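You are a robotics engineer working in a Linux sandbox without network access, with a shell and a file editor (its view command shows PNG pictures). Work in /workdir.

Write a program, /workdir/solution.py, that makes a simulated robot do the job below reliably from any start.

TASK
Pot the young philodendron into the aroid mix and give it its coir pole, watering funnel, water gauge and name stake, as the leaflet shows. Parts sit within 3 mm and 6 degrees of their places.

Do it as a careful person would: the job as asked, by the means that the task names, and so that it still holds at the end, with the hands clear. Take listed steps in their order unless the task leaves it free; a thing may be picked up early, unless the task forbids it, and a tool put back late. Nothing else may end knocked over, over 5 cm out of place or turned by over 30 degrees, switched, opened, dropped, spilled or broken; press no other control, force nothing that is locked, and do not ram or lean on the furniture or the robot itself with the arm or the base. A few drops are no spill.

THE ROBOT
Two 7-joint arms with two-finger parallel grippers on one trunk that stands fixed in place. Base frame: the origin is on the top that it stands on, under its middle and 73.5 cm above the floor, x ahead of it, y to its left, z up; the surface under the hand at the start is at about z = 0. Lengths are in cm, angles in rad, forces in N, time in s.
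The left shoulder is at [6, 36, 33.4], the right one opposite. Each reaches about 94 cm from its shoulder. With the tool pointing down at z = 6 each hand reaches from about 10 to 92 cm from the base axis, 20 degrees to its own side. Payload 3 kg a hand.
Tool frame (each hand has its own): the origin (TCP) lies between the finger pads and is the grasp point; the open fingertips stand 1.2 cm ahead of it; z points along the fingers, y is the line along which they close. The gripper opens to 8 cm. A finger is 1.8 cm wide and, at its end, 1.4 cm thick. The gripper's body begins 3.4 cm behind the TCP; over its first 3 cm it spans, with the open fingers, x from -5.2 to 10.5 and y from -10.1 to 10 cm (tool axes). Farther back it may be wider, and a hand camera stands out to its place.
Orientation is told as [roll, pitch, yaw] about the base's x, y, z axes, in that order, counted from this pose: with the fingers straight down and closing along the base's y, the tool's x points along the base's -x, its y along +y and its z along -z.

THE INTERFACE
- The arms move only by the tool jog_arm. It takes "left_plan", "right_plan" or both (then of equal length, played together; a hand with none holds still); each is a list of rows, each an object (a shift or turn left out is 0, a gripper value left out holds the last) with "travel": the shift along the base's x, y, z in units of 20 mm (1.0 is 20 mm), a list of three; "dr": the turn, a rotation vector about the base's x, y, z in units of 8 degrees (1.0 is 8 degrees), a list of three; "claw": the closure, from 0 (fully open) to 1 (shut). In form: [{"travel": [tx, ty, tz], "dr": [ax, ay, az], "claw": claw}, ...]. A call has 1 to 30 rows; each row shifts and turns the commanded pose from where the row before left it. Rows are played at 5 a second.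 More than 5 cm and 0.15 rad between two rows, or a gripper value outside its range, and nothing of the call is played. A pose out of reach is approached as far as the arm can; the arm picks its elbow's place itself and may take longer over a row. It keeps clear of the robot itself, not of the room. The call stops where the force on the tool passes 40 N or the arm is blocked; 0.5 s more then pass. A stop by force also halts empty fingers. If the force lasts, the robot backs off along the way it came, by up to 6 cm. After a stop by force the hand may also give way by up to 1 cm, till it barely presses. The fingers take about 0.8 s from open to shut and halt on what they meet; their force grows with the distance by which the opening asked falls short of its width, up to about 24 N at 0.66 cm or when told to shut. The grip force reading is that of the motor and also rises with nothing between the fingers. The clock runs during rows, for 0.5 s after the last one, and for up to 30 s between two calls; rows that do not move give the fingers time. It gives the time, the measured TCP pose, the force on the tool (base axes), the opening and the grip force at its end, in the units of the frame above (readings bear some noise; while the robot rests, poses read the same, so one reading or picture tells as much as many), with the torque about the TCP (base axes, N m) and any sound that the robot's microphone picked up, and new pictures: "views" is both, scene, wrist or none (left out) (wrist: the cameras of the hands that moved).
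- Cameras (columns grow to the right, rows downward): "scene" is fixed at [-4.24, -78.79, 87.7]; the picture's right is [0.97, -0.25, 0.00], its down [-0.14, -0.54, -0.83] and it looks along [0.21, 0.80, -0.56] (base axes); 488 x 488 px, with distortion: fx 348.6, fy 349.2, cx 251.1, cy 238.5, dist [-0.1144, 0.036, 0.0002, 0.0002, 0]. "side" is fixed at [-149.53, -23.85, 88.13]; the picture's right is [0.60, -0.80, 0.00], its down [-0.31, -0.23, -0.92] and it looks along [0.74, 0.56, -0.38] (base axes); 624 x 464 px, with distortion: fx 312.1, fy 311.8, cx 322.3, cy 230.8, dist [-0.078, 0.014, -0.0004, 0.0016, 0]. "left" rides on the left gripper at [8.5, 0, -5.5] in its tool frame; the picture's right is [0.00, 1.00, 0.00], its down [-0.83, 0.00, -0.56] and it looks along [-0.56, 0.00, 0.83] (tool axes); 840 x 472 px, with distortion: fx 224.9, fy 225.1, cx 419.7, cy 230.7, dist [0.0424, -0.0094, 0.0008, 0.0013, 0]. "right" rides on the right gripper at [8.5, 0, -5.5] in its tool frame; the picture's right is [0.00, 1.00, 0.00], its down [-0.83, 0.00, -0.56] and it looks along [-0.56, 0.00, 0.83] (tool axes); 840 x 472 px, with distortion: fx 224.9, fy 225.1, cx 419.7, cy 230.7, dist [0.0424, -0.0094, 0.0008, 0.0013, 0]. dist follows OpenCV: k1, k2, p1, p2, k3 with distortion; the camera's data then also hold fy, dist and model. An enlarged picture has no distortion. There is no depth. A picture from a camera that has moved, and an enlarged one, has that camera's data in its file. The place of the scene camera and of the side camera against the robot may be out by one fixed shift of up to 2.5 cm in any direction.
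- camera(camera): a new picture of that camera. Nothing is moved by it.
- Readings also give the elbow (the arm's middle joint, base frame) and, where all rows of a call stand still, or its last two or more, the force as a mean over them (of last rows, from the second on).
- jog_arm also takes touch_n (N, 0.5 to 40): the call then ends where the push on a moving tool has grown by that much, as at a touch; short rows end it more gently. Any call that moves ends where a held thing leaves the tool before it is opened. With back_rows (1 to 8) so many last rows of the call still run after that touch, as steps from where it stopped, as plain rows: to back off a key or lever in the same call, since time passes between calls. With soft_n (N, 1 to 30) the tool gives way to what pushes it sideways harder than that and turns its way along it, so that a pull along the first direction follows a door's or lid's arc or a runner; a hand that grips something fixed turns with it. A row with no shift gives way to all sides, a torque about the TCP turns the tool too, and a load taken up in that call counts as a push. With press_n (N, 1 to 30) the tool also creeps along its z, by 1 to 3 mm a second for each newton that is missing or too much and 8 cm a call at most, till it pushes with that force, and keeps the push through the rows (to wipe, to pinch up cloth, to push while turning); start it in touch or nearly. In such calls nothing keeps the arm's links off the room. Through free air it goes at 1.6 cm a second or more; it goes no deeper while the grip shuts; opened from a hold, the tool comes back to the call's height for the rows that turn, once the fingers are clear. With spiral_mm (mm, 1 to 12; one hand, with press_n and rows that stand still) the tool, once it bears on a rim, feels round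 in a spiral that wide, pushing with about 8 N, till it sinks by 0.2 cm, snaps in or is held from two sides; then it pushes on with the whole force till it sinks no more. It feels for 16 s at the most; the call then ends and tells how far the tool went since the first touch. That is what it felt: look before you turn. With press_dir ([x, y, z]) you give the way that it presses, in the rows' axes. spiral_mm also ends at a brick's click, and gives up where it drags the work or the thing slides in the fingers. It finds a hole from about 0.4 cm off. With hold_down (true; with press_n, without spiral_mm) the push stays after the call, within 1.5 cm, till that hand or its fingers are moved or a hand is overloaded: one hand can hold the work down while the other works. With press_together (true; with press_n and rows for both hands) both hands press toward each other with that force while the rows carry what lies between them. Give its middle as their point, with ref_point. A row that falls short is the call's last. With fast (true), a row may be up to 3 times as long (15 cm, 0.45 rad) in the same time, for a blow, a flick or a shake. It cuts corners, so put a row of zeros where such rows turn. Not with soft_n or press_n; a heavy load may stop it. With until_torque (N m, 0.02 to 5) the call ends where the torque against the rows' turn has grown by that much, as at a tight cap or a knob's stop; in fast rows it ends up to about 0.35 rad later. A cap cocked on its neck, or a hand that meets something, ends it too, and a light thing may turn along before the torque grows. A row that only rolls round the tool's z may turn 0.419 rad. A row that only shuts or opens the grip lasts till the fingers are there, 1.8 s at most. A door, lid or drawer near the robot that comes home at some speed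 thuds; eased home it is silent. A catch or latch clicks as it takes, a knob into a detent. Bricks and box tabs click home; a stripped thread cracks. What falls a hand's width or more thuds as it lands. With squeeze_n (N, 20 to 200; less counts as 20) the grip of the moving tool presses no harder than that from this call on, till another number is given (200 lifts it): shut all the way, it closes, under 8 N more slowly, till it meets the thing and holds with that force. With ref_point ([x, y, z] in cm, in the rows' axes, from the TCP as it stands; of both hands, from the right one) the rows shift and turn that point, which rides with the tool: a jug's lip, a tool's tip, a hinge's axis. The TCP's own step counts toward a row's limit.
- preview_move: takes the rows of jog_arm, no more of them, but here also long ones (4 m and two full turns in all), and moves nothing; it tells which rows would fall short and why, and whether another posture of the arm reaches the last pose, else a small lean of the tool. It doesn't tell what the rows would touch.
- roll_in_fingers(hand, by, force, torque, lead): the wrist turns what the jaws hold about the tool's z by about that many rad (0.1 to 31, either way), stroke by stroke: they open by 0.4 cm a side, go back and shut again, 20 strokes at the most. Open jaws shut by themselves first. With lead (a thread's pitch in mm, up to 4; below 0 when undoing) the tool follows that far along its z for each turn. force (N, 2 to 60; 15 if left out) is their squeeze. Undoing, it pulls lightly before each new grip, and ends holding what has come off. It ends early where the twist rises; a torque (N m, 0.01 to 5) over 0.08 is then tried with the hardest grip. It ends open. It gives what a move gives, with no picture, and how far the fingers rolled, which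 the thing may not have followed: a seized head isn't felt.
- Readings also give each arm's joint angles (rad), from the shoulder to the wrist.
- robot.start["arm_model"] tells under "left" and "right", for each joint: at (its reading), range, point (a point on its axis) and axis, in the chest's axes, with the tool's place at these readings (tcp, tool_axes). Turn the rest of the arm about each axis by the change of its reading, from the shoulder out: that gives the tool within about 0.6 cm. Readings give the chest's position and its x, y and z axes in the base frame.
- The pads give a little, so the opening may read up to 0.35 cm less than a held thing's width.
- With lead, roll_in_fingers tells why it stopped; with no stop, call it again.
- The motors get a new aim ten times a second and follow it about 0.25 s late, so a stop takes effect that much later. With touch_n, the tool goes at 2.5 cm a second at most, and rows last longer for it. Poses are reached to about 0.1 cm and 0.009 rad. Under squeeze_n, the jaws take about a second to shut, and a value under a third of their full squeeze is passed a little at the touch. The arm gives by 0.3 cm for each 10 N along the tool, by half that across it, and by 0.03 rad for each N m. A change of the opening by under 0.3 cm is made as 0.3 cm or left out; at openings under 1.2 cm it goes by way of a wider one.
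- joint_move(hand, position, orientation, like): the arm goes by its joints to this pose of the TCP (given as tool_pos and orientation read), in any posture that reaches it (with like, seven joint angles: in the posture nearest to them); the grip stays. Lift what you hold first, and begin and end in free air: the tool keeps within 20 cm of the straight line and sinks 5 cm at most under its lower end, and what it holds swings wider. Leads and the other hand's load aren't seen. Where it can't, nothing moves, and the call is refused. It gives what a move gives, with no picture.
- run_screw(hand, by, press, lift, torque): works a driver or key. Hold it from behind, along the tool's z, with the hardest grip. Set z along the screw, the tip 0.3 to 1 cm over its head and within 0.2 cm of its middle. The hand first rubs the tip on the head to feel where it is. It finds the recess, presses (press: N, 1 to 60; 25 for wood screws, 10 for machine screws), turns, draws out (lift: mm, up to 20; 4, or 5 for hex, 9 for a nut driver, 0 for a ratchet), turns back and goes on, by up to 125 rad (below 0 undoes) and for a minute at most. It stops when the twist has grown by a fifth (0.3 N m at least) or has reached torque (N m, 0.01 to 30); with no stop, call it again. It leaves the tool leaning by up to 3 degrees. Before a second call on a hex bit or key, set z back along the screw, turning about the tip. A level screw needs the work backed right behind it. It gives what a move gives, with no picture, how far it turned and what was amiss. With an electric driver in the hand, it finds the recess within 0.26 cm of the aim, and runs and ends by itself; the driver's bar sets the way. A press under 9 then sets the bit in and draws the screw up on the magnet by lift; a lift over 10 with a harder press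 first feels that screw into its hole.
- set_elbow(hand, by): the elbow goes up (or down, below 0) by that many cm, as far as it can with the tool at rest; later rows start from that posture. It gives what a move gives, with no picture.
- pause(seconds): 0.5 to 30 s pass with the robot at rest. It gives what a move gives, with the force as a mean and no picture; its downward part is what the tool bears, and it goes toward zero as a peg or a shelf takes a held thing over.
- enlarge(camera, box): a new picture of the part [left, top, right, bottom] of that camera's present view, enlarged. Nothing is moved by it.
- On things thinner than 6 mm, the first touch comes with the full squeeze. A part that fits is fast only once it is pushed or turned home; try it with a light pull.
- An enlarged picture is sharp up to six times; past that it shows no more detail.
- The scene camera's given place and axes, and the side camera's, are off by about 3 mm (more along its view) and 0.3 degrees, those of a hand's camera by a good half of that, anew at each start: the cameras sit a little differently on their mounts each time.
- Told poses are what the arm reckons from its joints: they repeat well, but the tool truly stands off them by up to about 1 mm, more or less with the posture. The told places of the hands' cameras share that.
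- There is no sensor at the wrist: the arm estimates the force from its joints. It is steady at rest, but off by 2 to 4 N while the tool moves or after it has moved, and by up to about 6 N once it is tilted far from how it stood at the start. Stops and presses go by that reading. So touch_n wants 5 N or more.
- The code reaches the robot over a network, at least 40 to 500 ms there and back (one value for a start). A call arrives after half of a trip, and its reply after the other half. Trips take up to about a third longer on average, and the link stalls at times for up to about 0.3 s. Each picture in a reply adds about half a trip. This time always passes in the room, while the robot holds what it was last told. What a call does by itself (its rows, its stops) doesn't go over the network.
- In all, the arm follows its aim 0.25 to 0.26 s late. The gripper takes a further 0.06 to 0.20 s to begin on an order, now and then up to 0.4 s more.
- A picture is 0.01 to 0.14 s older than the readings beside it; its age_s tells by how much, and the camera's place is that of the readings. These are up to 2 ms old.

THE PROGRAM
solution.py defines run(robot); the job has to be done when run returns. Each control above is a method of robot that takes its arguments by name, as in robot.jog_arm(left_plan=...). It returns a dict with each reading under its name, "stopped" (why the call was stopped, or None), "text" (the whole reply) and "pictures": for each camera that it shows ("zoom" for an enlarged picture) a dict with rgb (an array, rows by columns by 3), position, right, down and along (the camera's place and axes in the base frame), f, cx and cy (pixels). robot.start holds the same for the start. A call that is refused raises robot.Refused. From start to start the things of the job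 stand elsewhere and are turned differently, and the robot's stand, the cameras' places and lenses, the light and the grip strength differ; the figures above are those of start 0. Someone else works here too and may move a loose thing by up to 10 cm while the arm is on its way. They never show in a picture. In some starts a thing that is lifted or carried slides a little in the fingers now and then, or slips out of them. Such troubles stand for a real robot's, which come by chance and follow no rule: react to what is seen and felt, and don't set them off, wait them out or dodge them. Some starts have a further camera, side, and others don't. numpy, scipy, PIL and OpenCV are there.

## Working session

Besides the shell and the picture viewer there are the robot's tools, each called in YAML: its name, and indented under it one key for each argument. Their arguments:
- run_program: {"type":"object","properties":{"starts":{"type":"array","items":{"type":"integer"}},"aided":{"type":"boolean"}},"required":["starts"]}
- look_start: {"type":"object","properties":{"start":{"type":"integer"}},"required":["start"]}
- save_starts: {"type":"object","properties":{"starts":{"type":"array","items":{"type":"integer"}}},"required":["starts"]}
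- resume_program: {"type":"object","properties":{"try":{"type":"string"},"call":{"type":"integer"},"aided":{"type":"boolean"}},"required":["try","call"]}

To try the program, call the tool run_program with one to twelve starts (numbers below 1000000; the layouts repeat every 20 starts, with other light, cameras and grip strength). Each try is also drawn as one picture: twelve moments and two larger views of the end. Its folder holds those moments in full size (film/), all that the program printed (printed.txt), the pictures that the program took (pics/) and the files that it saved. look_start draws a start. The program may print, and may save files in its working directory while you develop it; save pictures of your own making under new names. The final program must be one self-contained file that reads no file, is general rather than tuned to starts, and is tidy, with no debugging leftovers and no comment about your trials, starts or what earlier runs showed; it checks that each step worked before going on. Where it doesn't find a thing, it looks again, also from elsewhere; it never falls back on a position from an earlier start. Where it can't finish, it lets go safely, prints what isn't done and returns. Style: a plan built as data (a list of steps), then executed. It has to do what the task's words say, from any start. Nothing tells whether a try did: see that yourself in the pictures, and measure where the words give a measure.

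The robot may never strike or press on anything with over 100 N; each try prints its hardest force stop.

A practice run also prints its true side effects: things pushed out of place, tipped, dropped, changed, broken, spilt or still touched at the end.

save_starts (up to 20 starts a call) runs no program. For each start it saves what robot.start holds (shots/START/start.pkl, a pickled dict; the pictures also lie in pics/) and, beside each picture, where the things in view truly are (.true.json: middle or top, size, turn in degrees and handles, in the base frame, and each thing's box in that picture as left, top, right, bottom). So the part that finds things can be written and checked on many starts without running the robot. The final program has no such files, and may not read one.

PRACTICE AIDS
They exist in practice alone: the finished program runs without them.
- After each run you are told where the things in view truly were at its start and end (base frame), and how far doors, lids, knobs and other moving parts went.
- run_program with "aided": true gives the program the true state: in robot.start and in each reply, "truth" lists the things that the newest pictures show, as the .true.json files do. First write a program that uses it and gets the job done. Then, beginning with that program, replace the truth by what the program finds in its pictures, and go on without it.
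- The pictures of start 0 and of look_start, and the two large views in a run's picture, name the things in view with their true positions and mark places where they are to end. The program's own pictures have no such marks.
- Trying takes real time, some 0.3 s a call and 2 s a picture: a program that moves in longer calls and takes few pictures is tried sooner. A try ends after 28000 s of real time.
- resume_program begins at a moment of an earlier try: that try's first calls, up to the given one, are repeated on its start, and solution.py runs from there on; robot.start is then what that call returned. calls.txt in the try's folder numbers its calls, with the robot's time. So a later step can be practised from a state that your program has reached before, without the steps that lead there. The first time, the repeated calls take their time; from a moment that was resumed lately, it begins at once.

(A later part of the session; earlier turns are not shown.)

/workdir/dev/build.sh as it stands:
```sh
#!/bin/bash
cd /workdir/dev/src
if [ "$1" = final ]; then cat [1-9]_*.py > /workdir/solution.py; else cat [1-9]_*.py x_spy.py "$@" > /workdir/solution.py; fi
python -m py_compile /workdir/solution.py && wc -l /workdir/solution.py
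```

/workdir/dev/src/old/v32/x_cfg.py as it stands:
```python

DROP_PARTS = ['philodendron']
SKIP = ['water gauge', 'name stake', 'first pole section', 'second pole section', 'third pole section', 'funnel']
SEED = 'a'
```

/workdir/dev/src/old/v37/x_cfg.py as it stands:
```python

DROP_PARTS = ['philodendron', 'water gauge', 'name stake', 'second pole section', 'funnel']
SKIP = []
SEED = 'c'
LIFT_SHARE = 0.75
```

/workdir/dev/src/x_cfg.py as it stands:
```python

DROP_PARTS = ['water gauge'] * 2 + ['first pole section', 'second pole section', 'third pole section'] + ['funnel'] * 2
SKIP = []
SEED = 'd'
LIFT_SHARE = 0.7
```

```bash
cd /workdir && cat dev/src/4_hand.py
```

```text
# ---------------------------------------------------------------- the arms

class Arm:
    """Kinematics of one arm, for judging stances before going there."""

    LEAST_WRIST_BEND = 0.2

    def __init__(self, model, chest):
        self.rest = np.array(model['at'])
        self.limits = np.array(model['range'])
        self.limits[5, 0] = max(self.limits[5, 0], self.LEAST_WRIST_BEND)
        self.points = moved(chest, np.array(model['point']))
        self.axes = np.array(model['axis']) @ chest[:3, :3].T
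        tool = np.eye(4)
        tool[:3, :3] = np.array(model['tool_axes']).T
        tool[:3, 3] = model['tcp']
        self.tool = chest @ tool
        roll_sense = -np.sign(self.axes[6] @ self.tool[:3, 2])
        self.middle_yaw = roll_sense * self.limits[6].mean()

    def stances(self, poses, lean=0.0):
        """The stances of tool poses, each with the yaw that the wrist can take."""
        angles = Rotation.from_matrix((poses @ FINGERS_DOWN)[:, :3, :3]).as_euler('xyz')
        out = poses[:, :3, 3] - self.points[0]
        angles[:, 2] = wrapped(angles[:, 2], np.arctan2(out[:, 1], out[:, 0]) + self.middle_yaw + lean)
        return np.c_[poses[:, :3, 3], angles]

    def stance(self, tool, near):
        """The stance of a tool pose, with the wrist the same way round as in another stance."""
        stance = self.stances(tool[None])[0]
        stance[5] = wrapped(stance[5], near[5])
        return stance

    def chain(self, joints):
        frame = np.tile(np.eye(4), (len(joints), 1, 1))
        points, axes = [], []
        for point, axis, turn in zip(self.points, self.axes, (joints - self.rest).T):
            points.append(frame[:, :3, :3] @ point + frame[:, :3, 3])
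            axes.append(frame[:, :3, :3] @ axis)
            step = np.tile(np.eye(4), (len(joints), 1, 1))
            step[:, :3, :3] = Rotation.from_rotvec(np.outer(turn, axis)).as_matrix()
            step[:, :3, 3] = point - step[:, :3, :3] @ point
            frame = frame @ step
        return np.stack(points, 1), np.stack(axes, 1), frame @ self.tool

    def solve(self, stances):
        """The joints' places at each stance, and the least room left to a joint's limit."""
        first = self.stances(self.tool[None])
        joints = np.tile(self.rest, (len(stances), 1))
        ease = np.array([1, 1, 1, 0, 1, 0, 0]) * 0.3
        for share in np.minimum(1, np.arange(1, 19) / 10):
            goal = tool_poses(first + share * (stances - first))
            points, axes, tool = self.chain(joints)
            turn = Rotation.from_matrix(goal[:, :3, :3] @ tool[:, :3, :3].swapaxes(1, 2)).as_rotvec()
            error = np.c_[(goal - tool)[:, :3, 3] / 30, turn]
            jacobian = np.concatenate([np.cross(axes, tool[:, None, :3, 3] - points) / 30, axes], 2)
            pull = (self.rest - joints) * ease
            wanted = error - np.einsum('nj,nji->ni', pull, jacobian)
            normal = jacobian.swapaxes(1, 2) @ jacobian + 1e-3 * np.eye(6)
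            joints = joints + pull + (jacobian @ np.linalg.solve(normal, wanted[..., None]))[..., 0]
        room = np.minimum(joints - self.limits[:, 0], self.limits[:, 1] - joints).min(1)
        return points, np.where(np.linalg.norm(error, axis=1) < 0.02, room, -1.0)


def hand_boxes(opening):
    """The gripper as boxes in the tool's frame: fingers first."""
    boxes = []
    for side in (-1, 1):
        for inner, outer, back, front in ((0, 1.4, -0.5, 1.2), (0.9, 3.0, -3.4, -0.5)):
            low, high = sorted(side * (opening / 2 + y) for y in (inner, outer))
            boxes.append(((-0.9, low, back), (0.9, high, front)))
    return boxes + [((-2.1, -10.2, -10.3), (2.1, 10.2, -3.4)), ((-5.2, -1.6, -8.3), (-2.1, 1.6, -4.4)),
                    ((6.8, -1.6, -7.8), (10.5, 1.6, -3.8)), ((2.1, -1.2, -12.0), (8.5, 1.2, -7.8)),
                    ((-3.0, -9.5, -14.0), (3.0, 9.5, -12.0))]


def rows_along(path):
    """The rows of jog_arm that lead through some stances."""
    tools = tool_poses(path)
    turns = Rotation.from_matrix(tools[1:, :3, :3] @ tools[:-1, :3, :3].swapaxes(1, 2)).as_rotvec()
    return [{'travel': (shift / 2).tolist(), 'dr': (turn / (8 * DEG)).tolist()}
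            for shift, turn in zip(np.diff(path[:, :3], axis=0), turns)]


class Hand:
    """One gripper with its arm and its camera."""

    PAD_FACE = np.array([(0.84, 0, 1.09), (0.84, 0.946, 1.09), (0.84, 0.946, -0.42), (0.84, 0, -0.42)])
    SQUEEZE = 20
    FARTHEST_ACROSS = 42
    OTHER_ARM_RADIUS, MAST_RADIUS = 13, 1

    def __init__(self, robot, side):
        self.robot, self.side = robot, side
        self.reading = robot.start
        chest = np.eye(4)
        chest[:3, :3] = np.array(robot.start['chest axes']).T
        chest[:3, 3] = robot.start['chest position']
        self.arm = Arm(robot.start['arm_model'][side], chest)
        self.yaw = self.arm.stances(self.arm.tool[None])[0, 5]
        self.outward = 1 if side == 'left' else -1
        self.wide = robot.start['pictures'].get(side) or robot.camera(camera=side)['pictures'][side]
        self.lens = inverse(self.tool) @ camera_pose(self.wide)
        self.calibrated = False
        self.board_colour = np.log((120, 125, 105))
        self.load = self.as_taken = self.grasp = None
        self.shunned = []

    @property
    def stance(self):
        stance = np.r_[self.reading[self.side + '_tool_pos'], self.reading[self.side + '_orientation']]
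        stance[5] = wrapped(stance[5], self.yaw)
        return stance

    @property
    def tool(self):
        return tool_poses(self.stance)[0]

    @property
    def width(self):
        return self.reading[self.side + '_gripper_width']

    @property
    def is_empty(self):
        return self.width < 0.2

    def balls(self, stances, opening):
        """Centres and radii of balls that cover hand and forearm, and the room in the joints and to the robot."""
        tools = tool_poses(stances)
        skin = np.concatenate([lattice(low, high, 1.7) for low, high in hand_boxes(opening)])
        flange = np.array([(0, 0, z) for z in (-16.0, -19.0, -22.0)])
        joints, room = self.arm.solve(stances)
        links = [tools[:, :3, 3] - 20.7 * tools[:, :3, 2], joints[:, 5], joints[:, 3]]
        wrist = [links[0] + t * (links[1] - links[0]) for t in (0.5, 1)]
        forearm = [links[1] + t * (links[2] - links[1]) for t in np.linspace(0.1, 1, 8)]
        centres = np.concatenate([moved(tools, np.r_[skin, flange]), np.stack(wrist + forearm, 1)], 1)
        radii = np.r_[np.where(skin[:, 2] < -3, 0.1, 0), np.full(3, 5.2), np.full(10, 7.0)]
        gaps = [self.FARTHEST_ACROSS + self.outward * centres[..., 1],
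                np.linalg.norm(centres[..., :2] - self.arm.points[0, :2] * (1, -1), axis=2) - self.OTHER_ARM_RADIUS,
                np.linalg.norm(centres[..., :2], axis=2) - self.MAST_RADIUS]
        for stance in self.shunned:
            room[(np.abs(stances - stance) < (5, 5, 99, 0.4, 0.4, 0.4)).all(1)] = -1
        return centres, radii, np.minimum(room, (np.min(gaps, 0) - radii).min(1) / 20)

    def can_follow(self, stances):
        """Whether the arm could go through some stances, from where it is."""
        corners = np.array([self.stance, *stances])
        turns = np.abs(np.diff(corners[:, 3:], axis=0)).sum(1)
        counts = 1 + (turns / max(0.15, turns.sum() / (29 - len(stances)))).astype(int)
        path = [np.linspace(a, b, count, endpoint=False) for a, b, count in zip(corners, corners[1:], counts)]
        reply = self.robot.preview_move(**{self.side + '_plan': rows_along(np.vstack([*path, corners[-1]]))})
        return 'fall short' not in reply['text']

    def unwind(self, goal):
        """Rises as far as the arm can, and goes by its joints to a stance in the posture that it began with."""
        self.glide(raised(self.stance, 20))
        try:
            self.reading = self.robot.joint_move(hand=self.side, position=goal[:3].tolist(),
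                                                 orientation=goal[3:].tolist(), like=self.arm.rest.tolist())
        except self.robot.Refused as reason:
            raise Trouble(f'the {self.side} arm cannot unwind: {reason}') from reason
        self.yaw = goal[5]

    def jog(self, rows, **options):
        self.reading = self.robot.jog_arm(**{self.side + '_plan': rows}, **options)
        self.yaw = self.stance[5]
        self.check_load()
        return self.reading['stopped']

    def glide(self, goal, pace=None, **options):
        """A straight move that starts and ends softly; gives the reason if it was stopped."""
        pace = pace or (2.2 if self.load else 3.2)
        start = self.stance
        change = goal - start
        count = max(np.linalg.norm(change[:3]) / pace, np.abs(change[3:]).sum() / 0.11)
        shares = np.minimum(1.0, 0.4 * np.arange(1, math.ceil(count) + 3))
        shares = np.cumsum(np.r_[0, np.minimum(shares, shares[::-1])]) if count > 1 else np.arange(2)
        path = start + np.outer(shares / shares[-1], change)
        rows = rows_along(path)
        for first in range(0, len(rows), 30):
            self.yaw = path[min(first + 15, len(rows)), 5]
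            stopped = self.jog(rows[first:first + 30], **options)
            if stopped:
                return stopped
        if gulf(goal, self.stance) > 0.8:
            self.shunned.append(goal)
            return 'it fell short of its goal'
        return None

    def move(self, goal, pace=None, **options):
        """A straight move that has to arrive."""
        stopped = gulf(goal, self.stance) > 0.03 and self.glide(goal, pace, **options)
        if stopped:
            raise Trouble(f'the {self.side} hand was stopped: {stopped}')

    def stir(self, radius=0.14, sink=0.25):
        """Two small circles while sinking a little, which ease a load past the edge of its hole."""
        turn = np.linspace(0, 2 * math.tau, 17)
        circles = np.c_[radius * np.cos(turn), radius * np.sin(turn), -sink * np.minimum(1, turn / 8)]
        steps = np.diff([(0, 0, 0), *circles, (0, 0, -sink)], axis=0)
        self.jog([{'travel': (step / 2).tolist()} for step in steps], touch_n=12)

    def settle(self):
        """Waits till arm and fingers are at rest."""
        width = math.inf
        while abs(self.width - width) > 0.15:
            width = self.width
            self.reading = self.robot.pause(seconds=0.5)
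            self.check_load()

    def open(self, width):
        if abs(self.width - width) > 0.2:
            self.jog([{'claw': float(np.clip(1 - width / 8, 0, 1))}] * 2)

    def grip(self, thing, grasp):
        """Shuts the fingers on a thing, which they bring to their middle."""
        at = inverse(self.tool) @ thing.at
        self.jog([{'claw': 1.0}] * 4, squeeze_n=self.SQUEEZE)
        at[1, 3] -= moved(at, np.array([grasp.grip.point]))[0, 1]
        self.as_taken = pose(yaw=-grasp.grip.twist * DEG) @ at
        self.load, self.grasp = Thing(thing.shape, self.as_taken), grasp
        self.check_load()

    def release(self):
        opening = self.grasp.grip.release
        self.load = self.grasp = None
        self.open(opening)

    def loads(self):
        return [Thing(self.load.shape, self.tool @ self.load.at)] if self.load else []

    def check_load(self):
        if self.load and (self.is_empty or 'left the tool' in (self.reading['stopped'] or '')):
            self.load = None
            raise Trouble('it is not in the fingers')

    def see_load(self):
        """Looks how the load now sits between the fingers, and gives how far it has slid down."""
        view = self.look(self.loads()[0].points)
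        support, at = locate_held(view, self.load.shape, self.load.at, self.grasp.grip.width)
        if support > 0.3:
            self.load.at = at if apart(at, self.as_taken) > self.load.shape.blur else self.as_taken
        return Thing(self.load.shape, self.tool @ self.as_taken).middle[2] - self.loads()[0].middle[2]

    def frame(self, points):
        """The box in the camera's picture that takes in some points given in the tool's axes."""
        seen = moved(inverse(self.lens), points)
        flat = seen[:, :2] / np.maximum(seen[:, 2:], 0.5)
        out = np.minimum((flat ** 2).sum(1, keepdims=True), 5)
        k1, k2 = self.wide.get('dist', (0, 0))[:2]
        size = np.array(self.wide['rgb'].shape[1::-1])
        pixels = flat * (1 + k1 * out + k2 * out ** 2) * self.wide['f'] + (self.wide['cx'], self.wide['cy'])
        low, high = np.clip(pixels.min(0), 0, size) - 10, np.clip(pixels.max(0), 0, size) + 10
        half = np.maximum((high - low) / 2, (70, 40))
        half = np.minimum(np.maximum(half, half[::-1] * (1.3, 0.56)), size * (0.36, 0.5))
        middle = np.clip((low + high) / 2, half, size - half)
        return [int(value) for value in (*(middle - half), *(middle + half))]

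    def look(self, points):
        """A picture, taken at rest and enlarged on some points."""
        self.settle()
        box = self.frame(moved(inverse(self.tool), points))
        return View(self.robot.enlarge(camera=self.side, box=box)['pictures']['zoom'], self)

    def calibrate(self):
        """Finds how the camera truly sits by the edges of the finger pads."""
        self.open(6.0)
        face = self.PAD_FACE + (0, self.width / 2, 0)
        pads = Shape('pads', [Piece('pad', face * (1, side, 1), None) for side in (-1, 1)])
        view = self.look(moved(self.tool, pads.points * 1.1))
        view.hidden[:] = 0
        for side in (-1, 1):
            bumps = lattice((0.8, -0.4, -1), (0.9, 0.4, 1.6), 9) + (0, side * self.width / 2, 0)
            fill(view.hidden, view.pixels(moved(inverse(self.lens), bumps)), 1)
        fits = [fit_edges(view, pads, lambda values: inverse(self.lens @ nudge(values)), (*guess, 0, 0, 0),
                          [0.2] * 3 + [0.003] * 3, reach=0.4)
                for guess in itertools.product((0, -0.35, 0.35), repeat=3)]
        best = max(fits, key=lambda fit: fit.support)
        if best.support > 0.72:
            self.lens, self.calibrated = self.lens @ nudge(best.values), True
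```

```bash
cd /workdir && dev/build.sh x_cfg.py x_drop.py && cat dev/L dev/F
```

```text
1896 /workdir/solution.py
#!/bin/bash
# L run from to [width]
awk -F'[][ ]' -v a=$2 -v b=$3 '$2>=a && $2<=b' /workdir/runs/$1/log.txt | grep -v "confirm" | cut -c1-${4:-170}
#!/bin/bash
# dev/F run pattern n : condensed story from the first line that matches
grep "PRINT\|GRASP\|SHOVE\|limit at" /workdir/runs/$1/log.txt | awk -v a="$2" '$0~a{on=1} on{print} /HOPELESS/&&on{exit}' | grep -v "GRASP .* None\|no hand can" | cut -c1-160 | head -${3:-12}
```

run_program:
  starts: [2,9,19]
  aided: true

```text
start 2: the program ran to its end; ended at 1065 s after 626 calls; force stops 0; side effects: none; picture: runs/039_start2/film.png
truly, at the start (base frame, cm): young philodendron middle [32.2, 15.8, 8.5], turned 23.0 degrees; coir pole section middle [41.5, -15.9, 5.4], turned 136.0 degrees; coir pole section middle [40.3, -39.2, 5.4], turned 17.0 degrees; coir pole section middle [48.6, -7.5, 5.4], turned -130.0 degrees; watering funnel middle [38.2, -28.6, 3.3], turned -143.0 degrees; water gauge middle [46.6, 23.4, 4.8], turned 75.0 degrees; bamboo name stake middle [43.1, 28.5, 4.9], turned -90.0 degrees; leaflet middle [66.2, -6.4, 13.3], turned -89.0 degrees; glazed planter middle [35.0, -1.5, 6.4], turned -90.0 degrees; work board middle [36.2, -1.5, 1.8], turned -90.0 degrees
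truly, at the end (base frame, cm): young philodendron middle [30.1, -1.2, 14.1], turned -90.0 degrees; coir pole section middle [38.4, -1.5, 21.4], turned 136.0 degrees; coir pole section middle [38.5, -1.5, 28.4], turned 17.0 degrees; coir pole section middle [38.4, -1.5, 14.4], turned -130.0 degrees; watering funnel middle [38.5, -1.5, 33.3], turned -140.0 degrees; water gauge middle [36.5, -6.3, 10.6], turned 16.0 degrees; bamboo name stake middle [36.2, 3.2, 10.1], turned -90.0 degrees
15 troubles; All parts are in their places. calls 626 t 1064.8 cpu 77

start 9: the program ran to its end; ended at 2052 s after 1121 calls; force stops 0; side effects: none; picture: runs/039_start9/film.png
truly, at the start (base frame, cm): young philodendron middle [37.1, 20.0, 8.5], turned 17.0 degrees; coir pole section middle [41.0, -13.0, 5.4], turned -29.0 degrees; coir pole section middle [42.6, -21.8, 5.4], turned 113.0 degrees; coir pole section middle [31.3, -11.6, 5.4], turned 88.0 degrees; watering funnel middle [35.5, -29.8, 3.3], turned -153.0 degrees; water gauge middle [34.2, 31.9, 4.8], turned -112.0 degrees; bamboo name stake middle [38.1, 33.5, 4.9], turned -90.0 degrees; leaflet middle [60.8, 5.6, 13.3], turned -89.0 degrees; glazed planter middle [30.0, 3.5, 6.4], turned -90.0 degrees; work board middle [31.2, 3.5, 1.8], turned -90.0 degrees
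truly, at the end (base frame, cm): young philodendron middle [25.0, 3.7, 14.1], turned -90.0 degrees; coir pole section middle [33.4, 3.4, 14.4], turned -119.0 degrees; coir pole section middle [33.4, 3.3, 21.4], turned 114.0 degrees; coir pole section middle [33.4, 3.3, 28.4], turned 91.0 degrees; watering funnel middle [33.4, 3.3, 33.3], turned -164.0 degrees; water gauge middle [31.5, -1.4, 10.6], turned -3.0 degrees; bamboo name stake middle [31.0, 8.1, 10.1], turned -90.0 degrees
19 troubles; All parts are in their places. calls 1121 t 2051.4 cpu 181

start 19: the program ran to its end; ended at 2354 s after 1565 calls; force stops 1, the hardest at 40 N; side effects: none; picture: runs/039_start19/film.png
truly, at the start (base frame, cm): young philodendron middle [47.2, 14.2, 8.5], turned -175.0 degrees; coir pole section middle [48.2, -9.3, 5.4], turned -93.0 degrees; coir pole section middle [50.3, -27.2, 5.4], turned -98.0 degrees; coir pole section middle [44.5, -16.2, 5.4], turned 135.0 degrees; watering funnel middle [34.6, -31.1, 3.3], turned -52.0 degrees; water gauge middle [36.8, 36.4, 4.8], turned 119.0 degrees; bamboo name stake middle [43.1, 28.5, 4.9], turned -90.0 degrees; leaflet middle [65.1, -2.7, 13.3], turned -92.0 degrees; glazed planter middle [35.0, -1.5, 6.4], turned -90.0 degrees; work board middle [36.2, -1.5, 1.8], turned -90.0 degrees
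truly, at the end (base frame, cm): young philodendron middle [30.1, -1.4, 14.1], turned -89.0 degrees; coir pole section middle [38.3, -1.5, 21.4], turned -92.0 degrees; coir pole section middle [38.3, -1.6, 14.4], turned -113.0 degrees; coir pole section middle [38.4, -1.5, 28.4], turned 136.0 degrees; watering funnel middle [38.4, -1.5, 33.3], turned -49.0 degrees; water gauge middle [35.2, 16.8, 1.9], turned 0.0 degrees; bamboo name stake middle [36.2, 3.2, 10.1], turned -90.0 degrees
26 troubles; Not fitted: water gauge. calls 1565 t 2353.8 cpu 219
```

```bash
cd /workdir && cat runs/039_start19/printed.txt | cut -c1-200 | head -70; grep -n "PRINT\|GRASP\|SHOVE\|limit at" runs/039_start19/log.txt | cut -c1-200 | head -80
```

```text
26 troubles; Not fitted: water gauge. calls 1565 t 2353.8 cpu 219
80:[18 p3] GRASP 1s left philodendron tilt 0 at [47.13 14.22  8.45] grip 0 [47. 14. 15.] [  0.  15. 108.] -> planter0 [30. -2. 20.] [  -0.   15. -169.]
165:[64 p11] GRASP 2s left gauge tilt 0 at [36.79 36.47  4.64] grip 0 [37. 36.  7.] [-0. 20. -0.] -> planter0 [37. -6. 13.] [ 0. 20. -0.]
189:[87 p15] PRINT DEV dropped water gauge [36.68 19.66 26.53]
191:[88 p15] PRINT water gauge: it is not in the fingers
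226:[96 p16] GRASP 4s left gauge tilt 93 at [37.46 18.36  1.89] grip 1 [38. 17.  2.] [ -0.  23. -81.] -> planter0 [37. -7. 12.] [  -0.  -70. -270.]
244:[115 p19] PRINT DEV dropped water gauge [37.79 16.59 16.71]
246:[116 p19] PRINT water gauge: it is not in the fingers
302:[124 p20] GRASP 4s left gauge tilt 93 at [39.5  17.62  1.89] grip 1 [40. 16.  2.] [ -0.  23. -88.] -> planter0 [37. -7. 12.] [  -0.  -70. -270.]
325:[147 p24] PRINT water gauge: the planter is not where it was
442:[225 p33] GRASP 4s left gauge tilt 93 at [39.32 17.47  1.9 ] grip 1 [39. 16.  2.] [  0.  23. -86.] -> planter0 [37. -7. 12.] [  -0.  -70. -270.]
449:[233 p34] PRINT water gauge: it is no longer where it was
494:[241 p35] GRASP 13s right gauge tilt 93 at [43.    9.87  1.89] grip 1 [43.  8.  2.] [  0. -12. 270.] -> board93 [35. 15.  2.] [  0. -12. 270.]
569:[286 p40] GRASP 4s left gauge tilt 93 at [35.1  17.09  1.9 ] grip 1 [35. 15.  2.] [  0.  23. -90.] -> planter0 [37. -7. 12.] [  -0.  -70. -270.]
592:[309 p44] PRINT water gauge: the planter is not where it was
707:[385 p52] GRASP 4s left gauge tilt 93 at [34.94 17.02  1.89] grip 1 [35. 15.  2.] [ -0.  23. -89.] -> planter0 [37. -7. 12.] [  -0.  -70. -270.]
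730:[408 p56] PRINT water gauge: the planter is not where it was
859:[483 p64] GRASP 4s left gauge tilt 93 at [35.14 16.84  1.89] grip 1 [35. 15.  2.] [ -0.  23. -89.] -> planter0 [37. -7. 12.] [  -0.  -70. -270.]
882:[506 p68] PRINT water gauge: the planter is not where it was
997:[581 p76] GRASP 3s left gauge tilt 93 at [35.02 16.8   1.9 ] grip 1 [35. 15.  2.] [ -0.  23. -90.] -> planter0 [37. -7. 12.] [  -0.  -70. -270.]
1020:[604 p80] PRINT water gauge: the planter is not where it was
1143:[679 p88] GRASP 8s left gauge tilt 93 at [35.16 16.61  1.9 ] grip 1 [35. 15.  2.] [  0.  13. -89.] -> board93 [35. 15.  2.] [  0.  13. -89.]
1217:[715 p93] GRASP 3s left gauge tilt 93 at [35.24 16.85  1.9 ] grip 1 [35. 15.  2.] [  0.  23. -89.] -> planter0 [37. -7. 12.] [  -0.  -70. -270.]
1240:[738 p97] PRINT water gauge: the planter is not where it was
1356:[813 p105] GRASP 3s left gauge tilt 93 at [35.19 16.78  1.89] grip 1 [35. 15.  2.] [ -0.  23. -88.] -> planter0 [37. -7. 12.] [  -0.  -70. -270.]
1379:[836 p109] PRINT water gauge: the planter is not where it was
1506:[910 p117] GRASP 10s left gauge tilt 93 at [35.3  16.68  1.89] grip 1 [35. 15.  2.] [  0.  13. -88.] -> board93 [35. 15.  2.] [  0.  13. -88.]
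1588:[946 p122] GRASP 3s left gauge tilt 93 at [35.18 16.92  1.9 ] grip 1 [35. 15.  2.] [  0.  23. -88.] -> planter0 [37. -7. 12.] [  -0.  -70. -270.]
1599:[958 p124] jog l 6 [35.2  15.03  2.38] [  0.2  23.1 -88.1] w 3.64 F [-0.7, -0.8, -1.4] stopped in row 6 (left hand): the force on the tool passed its limit at 40 
1611:[969 p126] PRINT water gauge: the planter is not where it was
1725:[1044 p134] GRASP 3s left gauge tilt 93 at [35.09 16.77  1.9 ] grip 1 [35. 15.  2.] [ -0.  23. -88.] -> planter0 [37. -7. 12.] [  -0.  -70. -270.]
1748:[1067 p138] PRINT water gauge: the planter is not where it was
1871:[1142 p146] GRASP 10s left gauge tilt 93 at [35.16 16.65  1.89] grip 1 [35. 15.  2.] [  0.  13. -87.] -> board93 [35. 15.  2.] [  0.  13. -87.]
1898:[1170 p150] PRINT HOPELESS water gauge the water gauge could not be fitted
1924:[1178 p151] GRASP 0s left stake tilt 0 at [42.88 28.6   4.84] grip 0 [43. 29.  7.] [ 0. 55. 90.] -> planter0 [36.  4. 13.] [-0. 55. 90.]
1991:[1223 p159] GRASP 2s right pole tilt 0 at [48.21 -9.38  5.32] grip 0 [48. -9.  7.] [ 0. 20. 15.] -> planter0 [38. -2. 16.] [  0.  20. -30.]
2014:[1245 p163] PRINT DEV dropped first pole section [48.17 -9.36 24.74]
2016:[1246 p163] PRINT first pole section: it is not in the fingers
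2037:[1254 p164] GRASP 1s right pole tilt 0 at [ 50.35 -27.22   5.32] grip 0 [ 50. -27.   7.] [  0.  20. -15.] -> planter0 [38. -2. 16.] [  0.  20. -30.]
2114:[1307 p173] GRASP 7s None
2115:[1307 p173] SHOVE 2s pole [ 48.86 -11.41   3.04] None
2116:[1307 p173] PRINT second pole section: no hand can take it there
2135:[1317 p174] GRASP 1s right pole tilt 0 at [48.16 -9.45  5.32] grip 0 [48. -9.  7.] [ 0. 10. 15.] -> pole0 [38. -2. 23.] [ 0. 10. 15.]
2158:[1339 p178] PRINT DEV dropped second pole section [48.1  -9.51 31.99]
2160:[1340 p178] PRINT second pole section: it is not in the fingers
2180:[1348 p179] GRASP 1s right pole tilt 0 at [47.94 -9.42  5.32] grip 0 [48. -9.  7.] [-0. 15. 15.] -> pole0 [38. -2. 23.] [ 0. 15. 15.]
2233:[1391 p187] GRASP 1s right pole tilt 0 at [ 44.48 -16.25   5.32] grip 0 [ 44. -16.   7.] [ -0.  10. -15.] -> pole0 [38. -2. 30.] [  0.  10. -15.]
2256:[1413 p191] PRINT DEV dropped third pole section [ 44.46 -16.24  37.23]
2258:[1414 p191] PRINT third pole section: it is not in the fingers
2273:[1421 p192] GRASP 1s right pole tilt 0 at [ 44.63 -16.14   5.32] grip 0 [ 45. -16.   7.] [  0.  10. -15.] -> pole0 [38. -2. 30.] [  0.  10. -15.]
2323:[1464 p200] GRASP 1s right funnel tilt 0 at [ 34.66 -31.13   3.28] grip 1 [ 35. -31.   6.] [ 0. 20.  0.] -> pole0 [38. -2. 36.] [ 0. 20.  0.]
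2347:[1487 p204] PRINT DEV dropped funnel [ 37.02 -21.39  41.12]
2349:[1488 p204] PRINT funnel: it is not in the fingers
2360:[1495 p205] GRASP 1s right funnel tilt 0 at [ 35.65 -26.32   3.28] grip 1 [ 36. -26.   6.] [-0. 15. 15.] -> pole0 [38. -2. 36.] [ 0. 15. 15.]
2383:[1517 p209] PRINT DEV dropped funnel [ 35.65 -26.3   22.95]
2385:[1518 p209] PRINT funnel: it is not in the fingers
2400:[1526 p210] GRASP 1s right funnel tilt 0 at [ 36.05 -26.3    3.28] grip 1 [ 36. -26.   6.] [ 0. 15.  0.] -> pole0 [38. -2. 36.] [ 0. 15.  0.]
2440:[1565 p217] PRINT Not fitted: water gauge.
```

View /workdir/runs/039_start19/film.png

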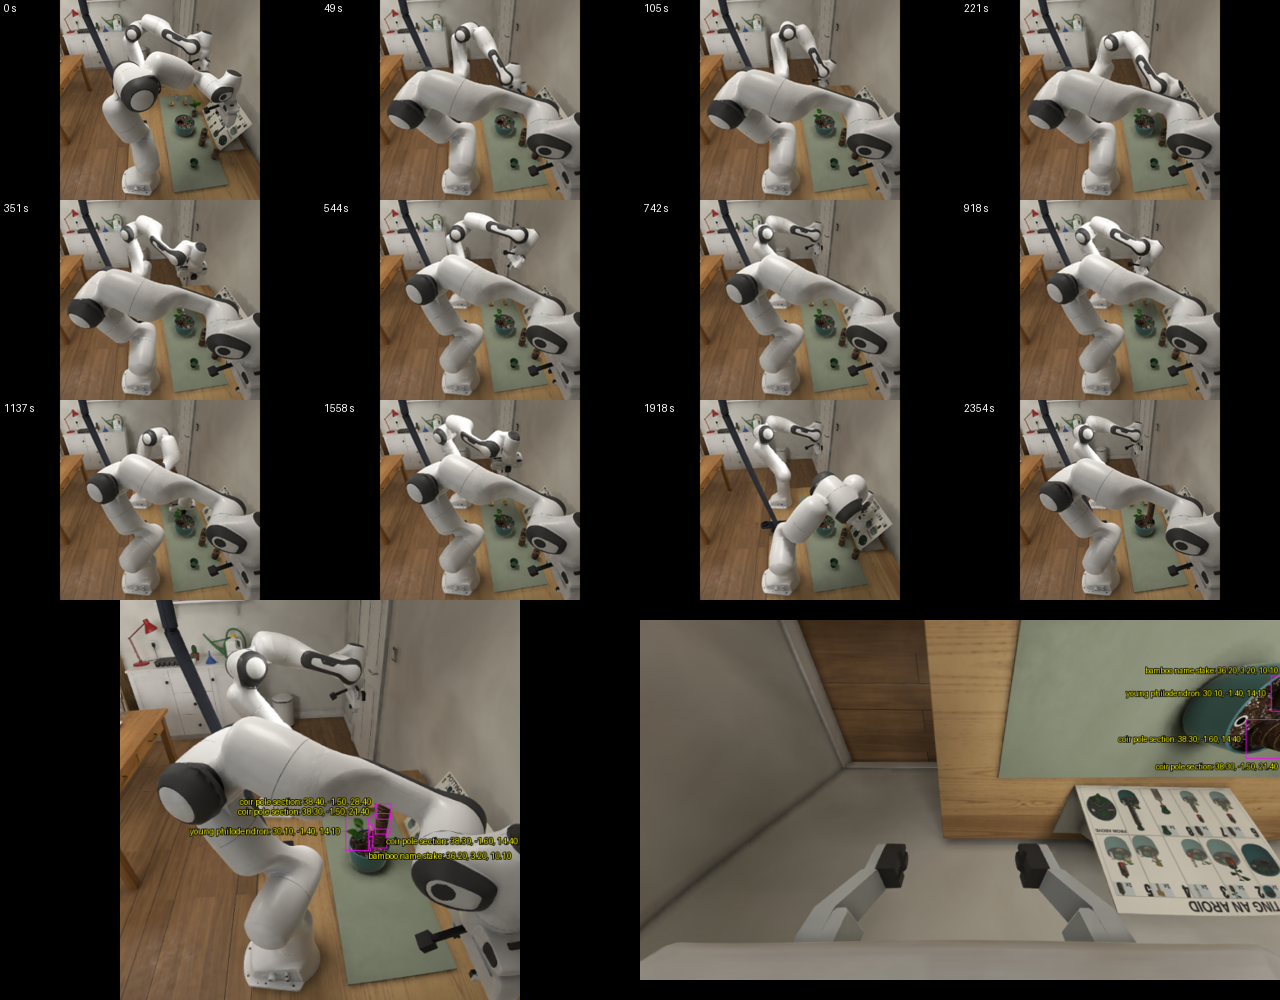

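```bash
cd /workdir && sed -n 302,345p runs/039_start19/log.txt | cut -c1-220; ls runs/039_start19/pics | sed -n 40,60p
```

```text
[124 p20] GRASP 4s left gauge tilt 93 at [39.5  17.62  1.89] grip 1 [40. 16.  2.] [ -0.  23. -88.] -> planter0 [37. -7. 12.] [  -0.  -70. -270.]
[126 p20] jog l 18 [39.55 13.65 37.91] [  0.   23.  -88.1] w 7.99 F [0.3, -0.6, -0.7] 
[127 p20] jog l 12 [39.64 13.56  8.02] [ -0.1  23.  -88.1] w 7.99 F [-0.5, -1.7, 0.8] 
[128 p20] jog l 2 [39.63 13.57  8.01] [  0.   22.9 -88.1] w 3.64 F [-0.6, -1.4, 0.5] 
[132 p21]     confirm water gauge 0.41 [39.42 21.34  2.09] tilt 93
[132 p21]     confirm water gauge 0.41 [39.42 21.34  2.09] tilt 93
[132 p21] SIGHT gauge True [39.42 21.34  2.09] err [-0.05 -0.05 -0.01] tilt 93.0/93 
[133 p21] jog l 6 [39.64 14.65  5.14] [ -0.1  22.9 -88.2] w 3.64 F [0.2, -0.6, 0.3] 
[135 p22]     confirm water gauge 0.42 [39.38 21.36  2.08] tilt 93
[135 p22]     confirm water gauge 0.42 [39.38 21.36  2.08] tilt 93
[135 p22] SIGHT gauge True [39.38 21.36  2.08] err [-0.08 -0.03 -0.02] tilt 93.0/93 
[136 p22] jog l 6 [39.55 15.86  2.42] [ -0.1  22.9 -87.7] w 3.64 F [0.8, -2.9, 0.6] 
[137 p22] jog l 4 [39.56 15.88  2.39] [ -0.1  22.9 -87.7] w 1.5 F [0.7, -2.9, 0.8] 
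[138 p22] jog l 6 [39.55 15.79  5.89] [  0.1  23.3 -87.6] w 1.5 F [-0.1, -1.2, -1.0] 
[140 p23]     held fit 0.58 foot [ 0.14  0.   -0.2 ] swing 1.4 before err [-0.01 -0.09 -0.06] tilt 93.6/93
[140 p23] HELD slid -0.15 err [-0.01 -0.03  0.09] tilt 94.9/93
[142 p23] jog l 9 [39.56 15.84 21.28] [  0.2  23.2 -87.6] w 1.5 F [0.6, -1.8, -0.8] 
[143 p23] jog l 30 [37.52  1.25 21.24] [ -0.4 -38.  155.4] w 1.5 F [-0.3, -1.5, 1.0] 
[144 p23] jog l 17 [36.39 -6.91 21.27] [ -0.7 -71.7  90.4] w 1.5 F [0.5, -0.1, -3.0] 
[145 p23] jog l 4 [36.57 -6.8  18.09] [ -0.6 -71.3  90.3] w 1.5 F [1.2, -0.7, -2.8] 
[147 p24]     confirm planter 0.15 [34.99 -1.28  0.94] tilt 0
[147 p24]     confirm planter 0.13 [35.1  -0.52  0.91] tilt 0
[147 p24] SIGHT planter False [34.97 -1.51  0.89] err [-0.03 -0.01 -0.01] tilt 0.0/0 yaw -90.1/-90.0 
[147 p24] PRINT water gauge: the planter is not where it was
[150 p24] jog l 4 [36.56 -6.77 21.13] [ -0.5 -71.3  90.3] w 1.5 F [0.8, -0.5, -2.8] 
[151 p24] jog l 30 [38.6   8.07 21.13] [  -0.1  -10.3 -150.1] w 1.5 F [-0.1, -0.7, -0.3] 
[152 p24] jog l 16 [39.72 15.81 21.09] [  0.2  21.3 -87.5] w 1.5 F [-0.1, -2.6, -0.3] 
[153 p24] jog l 10 [39.56 15.85  5.61] [  0.2  21.3 -87.6] w 1.5 F [0.1, -1.6, 0.3] 
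[155 p25]     held fit 0.58 foot [ 0.02  0.   -0.04] swing 0.7 before err [-0.02  0.02  0.13] tilt 92.9/92
[155 p25] HELD slid -0.15 err [-0.02  0.03  0.13] tilt 93.6/92
[156 p25] jog l 1 [39.53 15.77  5.57] [  0.1  20.8 -87.6] w 1.5 F [-0.1, -0.9, 0.1] 
[157 p25] jog l 5 [39.59 15.78  2.91] [  0.   20.9 -87.6] w 1.5 F [-0.4, -0.2, -0.3] 
[159 p25] jog l 10 [39.67 15.76  2.44] [  0.   20.9 -87.6] w 1.5 F [0.1, -0.5, 0.1] stopped in row 6 (left hand): the force on the tool changed by as much as w
[159 p25] LOWER gauge gap 0.10 [ 0.09 -0.04]
[160 p25] jog l 2 [39.67 15.76  2.43] [  0.   20.9 -87.6] w 3.0 F [0.3, -0.5, 0.0] 
[161 p25] jog l 8 [39.65 13.67  8.01] [  0.   20.9 -87.6] w 3.0 F [0.7, -1.0, -0.8] 
[161 p25] REVIEW 1
[163 p25] jog l 14 [39.7  13.68 44.  ] [  0.1  20.9 -87.5] w 3.0 F [0.4, -1.6, -0.3] 
[164 p25] jog l 19 [40.01 18.54 43.97] [-0.5 34.3 -0.7] w 3.0 F [0.1, -2.2, 0.3] 
[165 p25] jog l 1 [40.02 18.55 43.96] [ 0.2 34.2  0.2] w 3.0 F [0.0, -2.1, 0.3] 
[166 p25] jog l 2 [40.   18.54 44.03] [ 0.2 34.2  0.2] w 7.98 F [0.2, -2.2, -0.1] 
[168 p26]     confirm planter 0.47 [34.89 -1.37  0.85] tilt 0
[168 p26]     confirm planter 0.47 [34.89 -1.37  0.85] tilt 0
[168 p26] SIGHT planter True [34.89 -1.37  0.85] err [-0.11  0.13 -0.05] tilt 0.0/0 yaw -90.3/-90.0 
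1017_zoom.png
101_zoom.json
101_zoom.png
1020_zoom.json
1020_zoom.png
1025_zoom.json
1025_zoom.png
1032_zoom.json
1032_zoom.png
1040_zoom.json
1040_zoom.png
1055_zoom.json
1055_zoom.png
1064_zoom.json
1064_zoom.png
1073_zoom.json
1073_zoom.png
1082_zoom.json
1082_zoom.png
1091_zoom.json
1091_zoom.png
```

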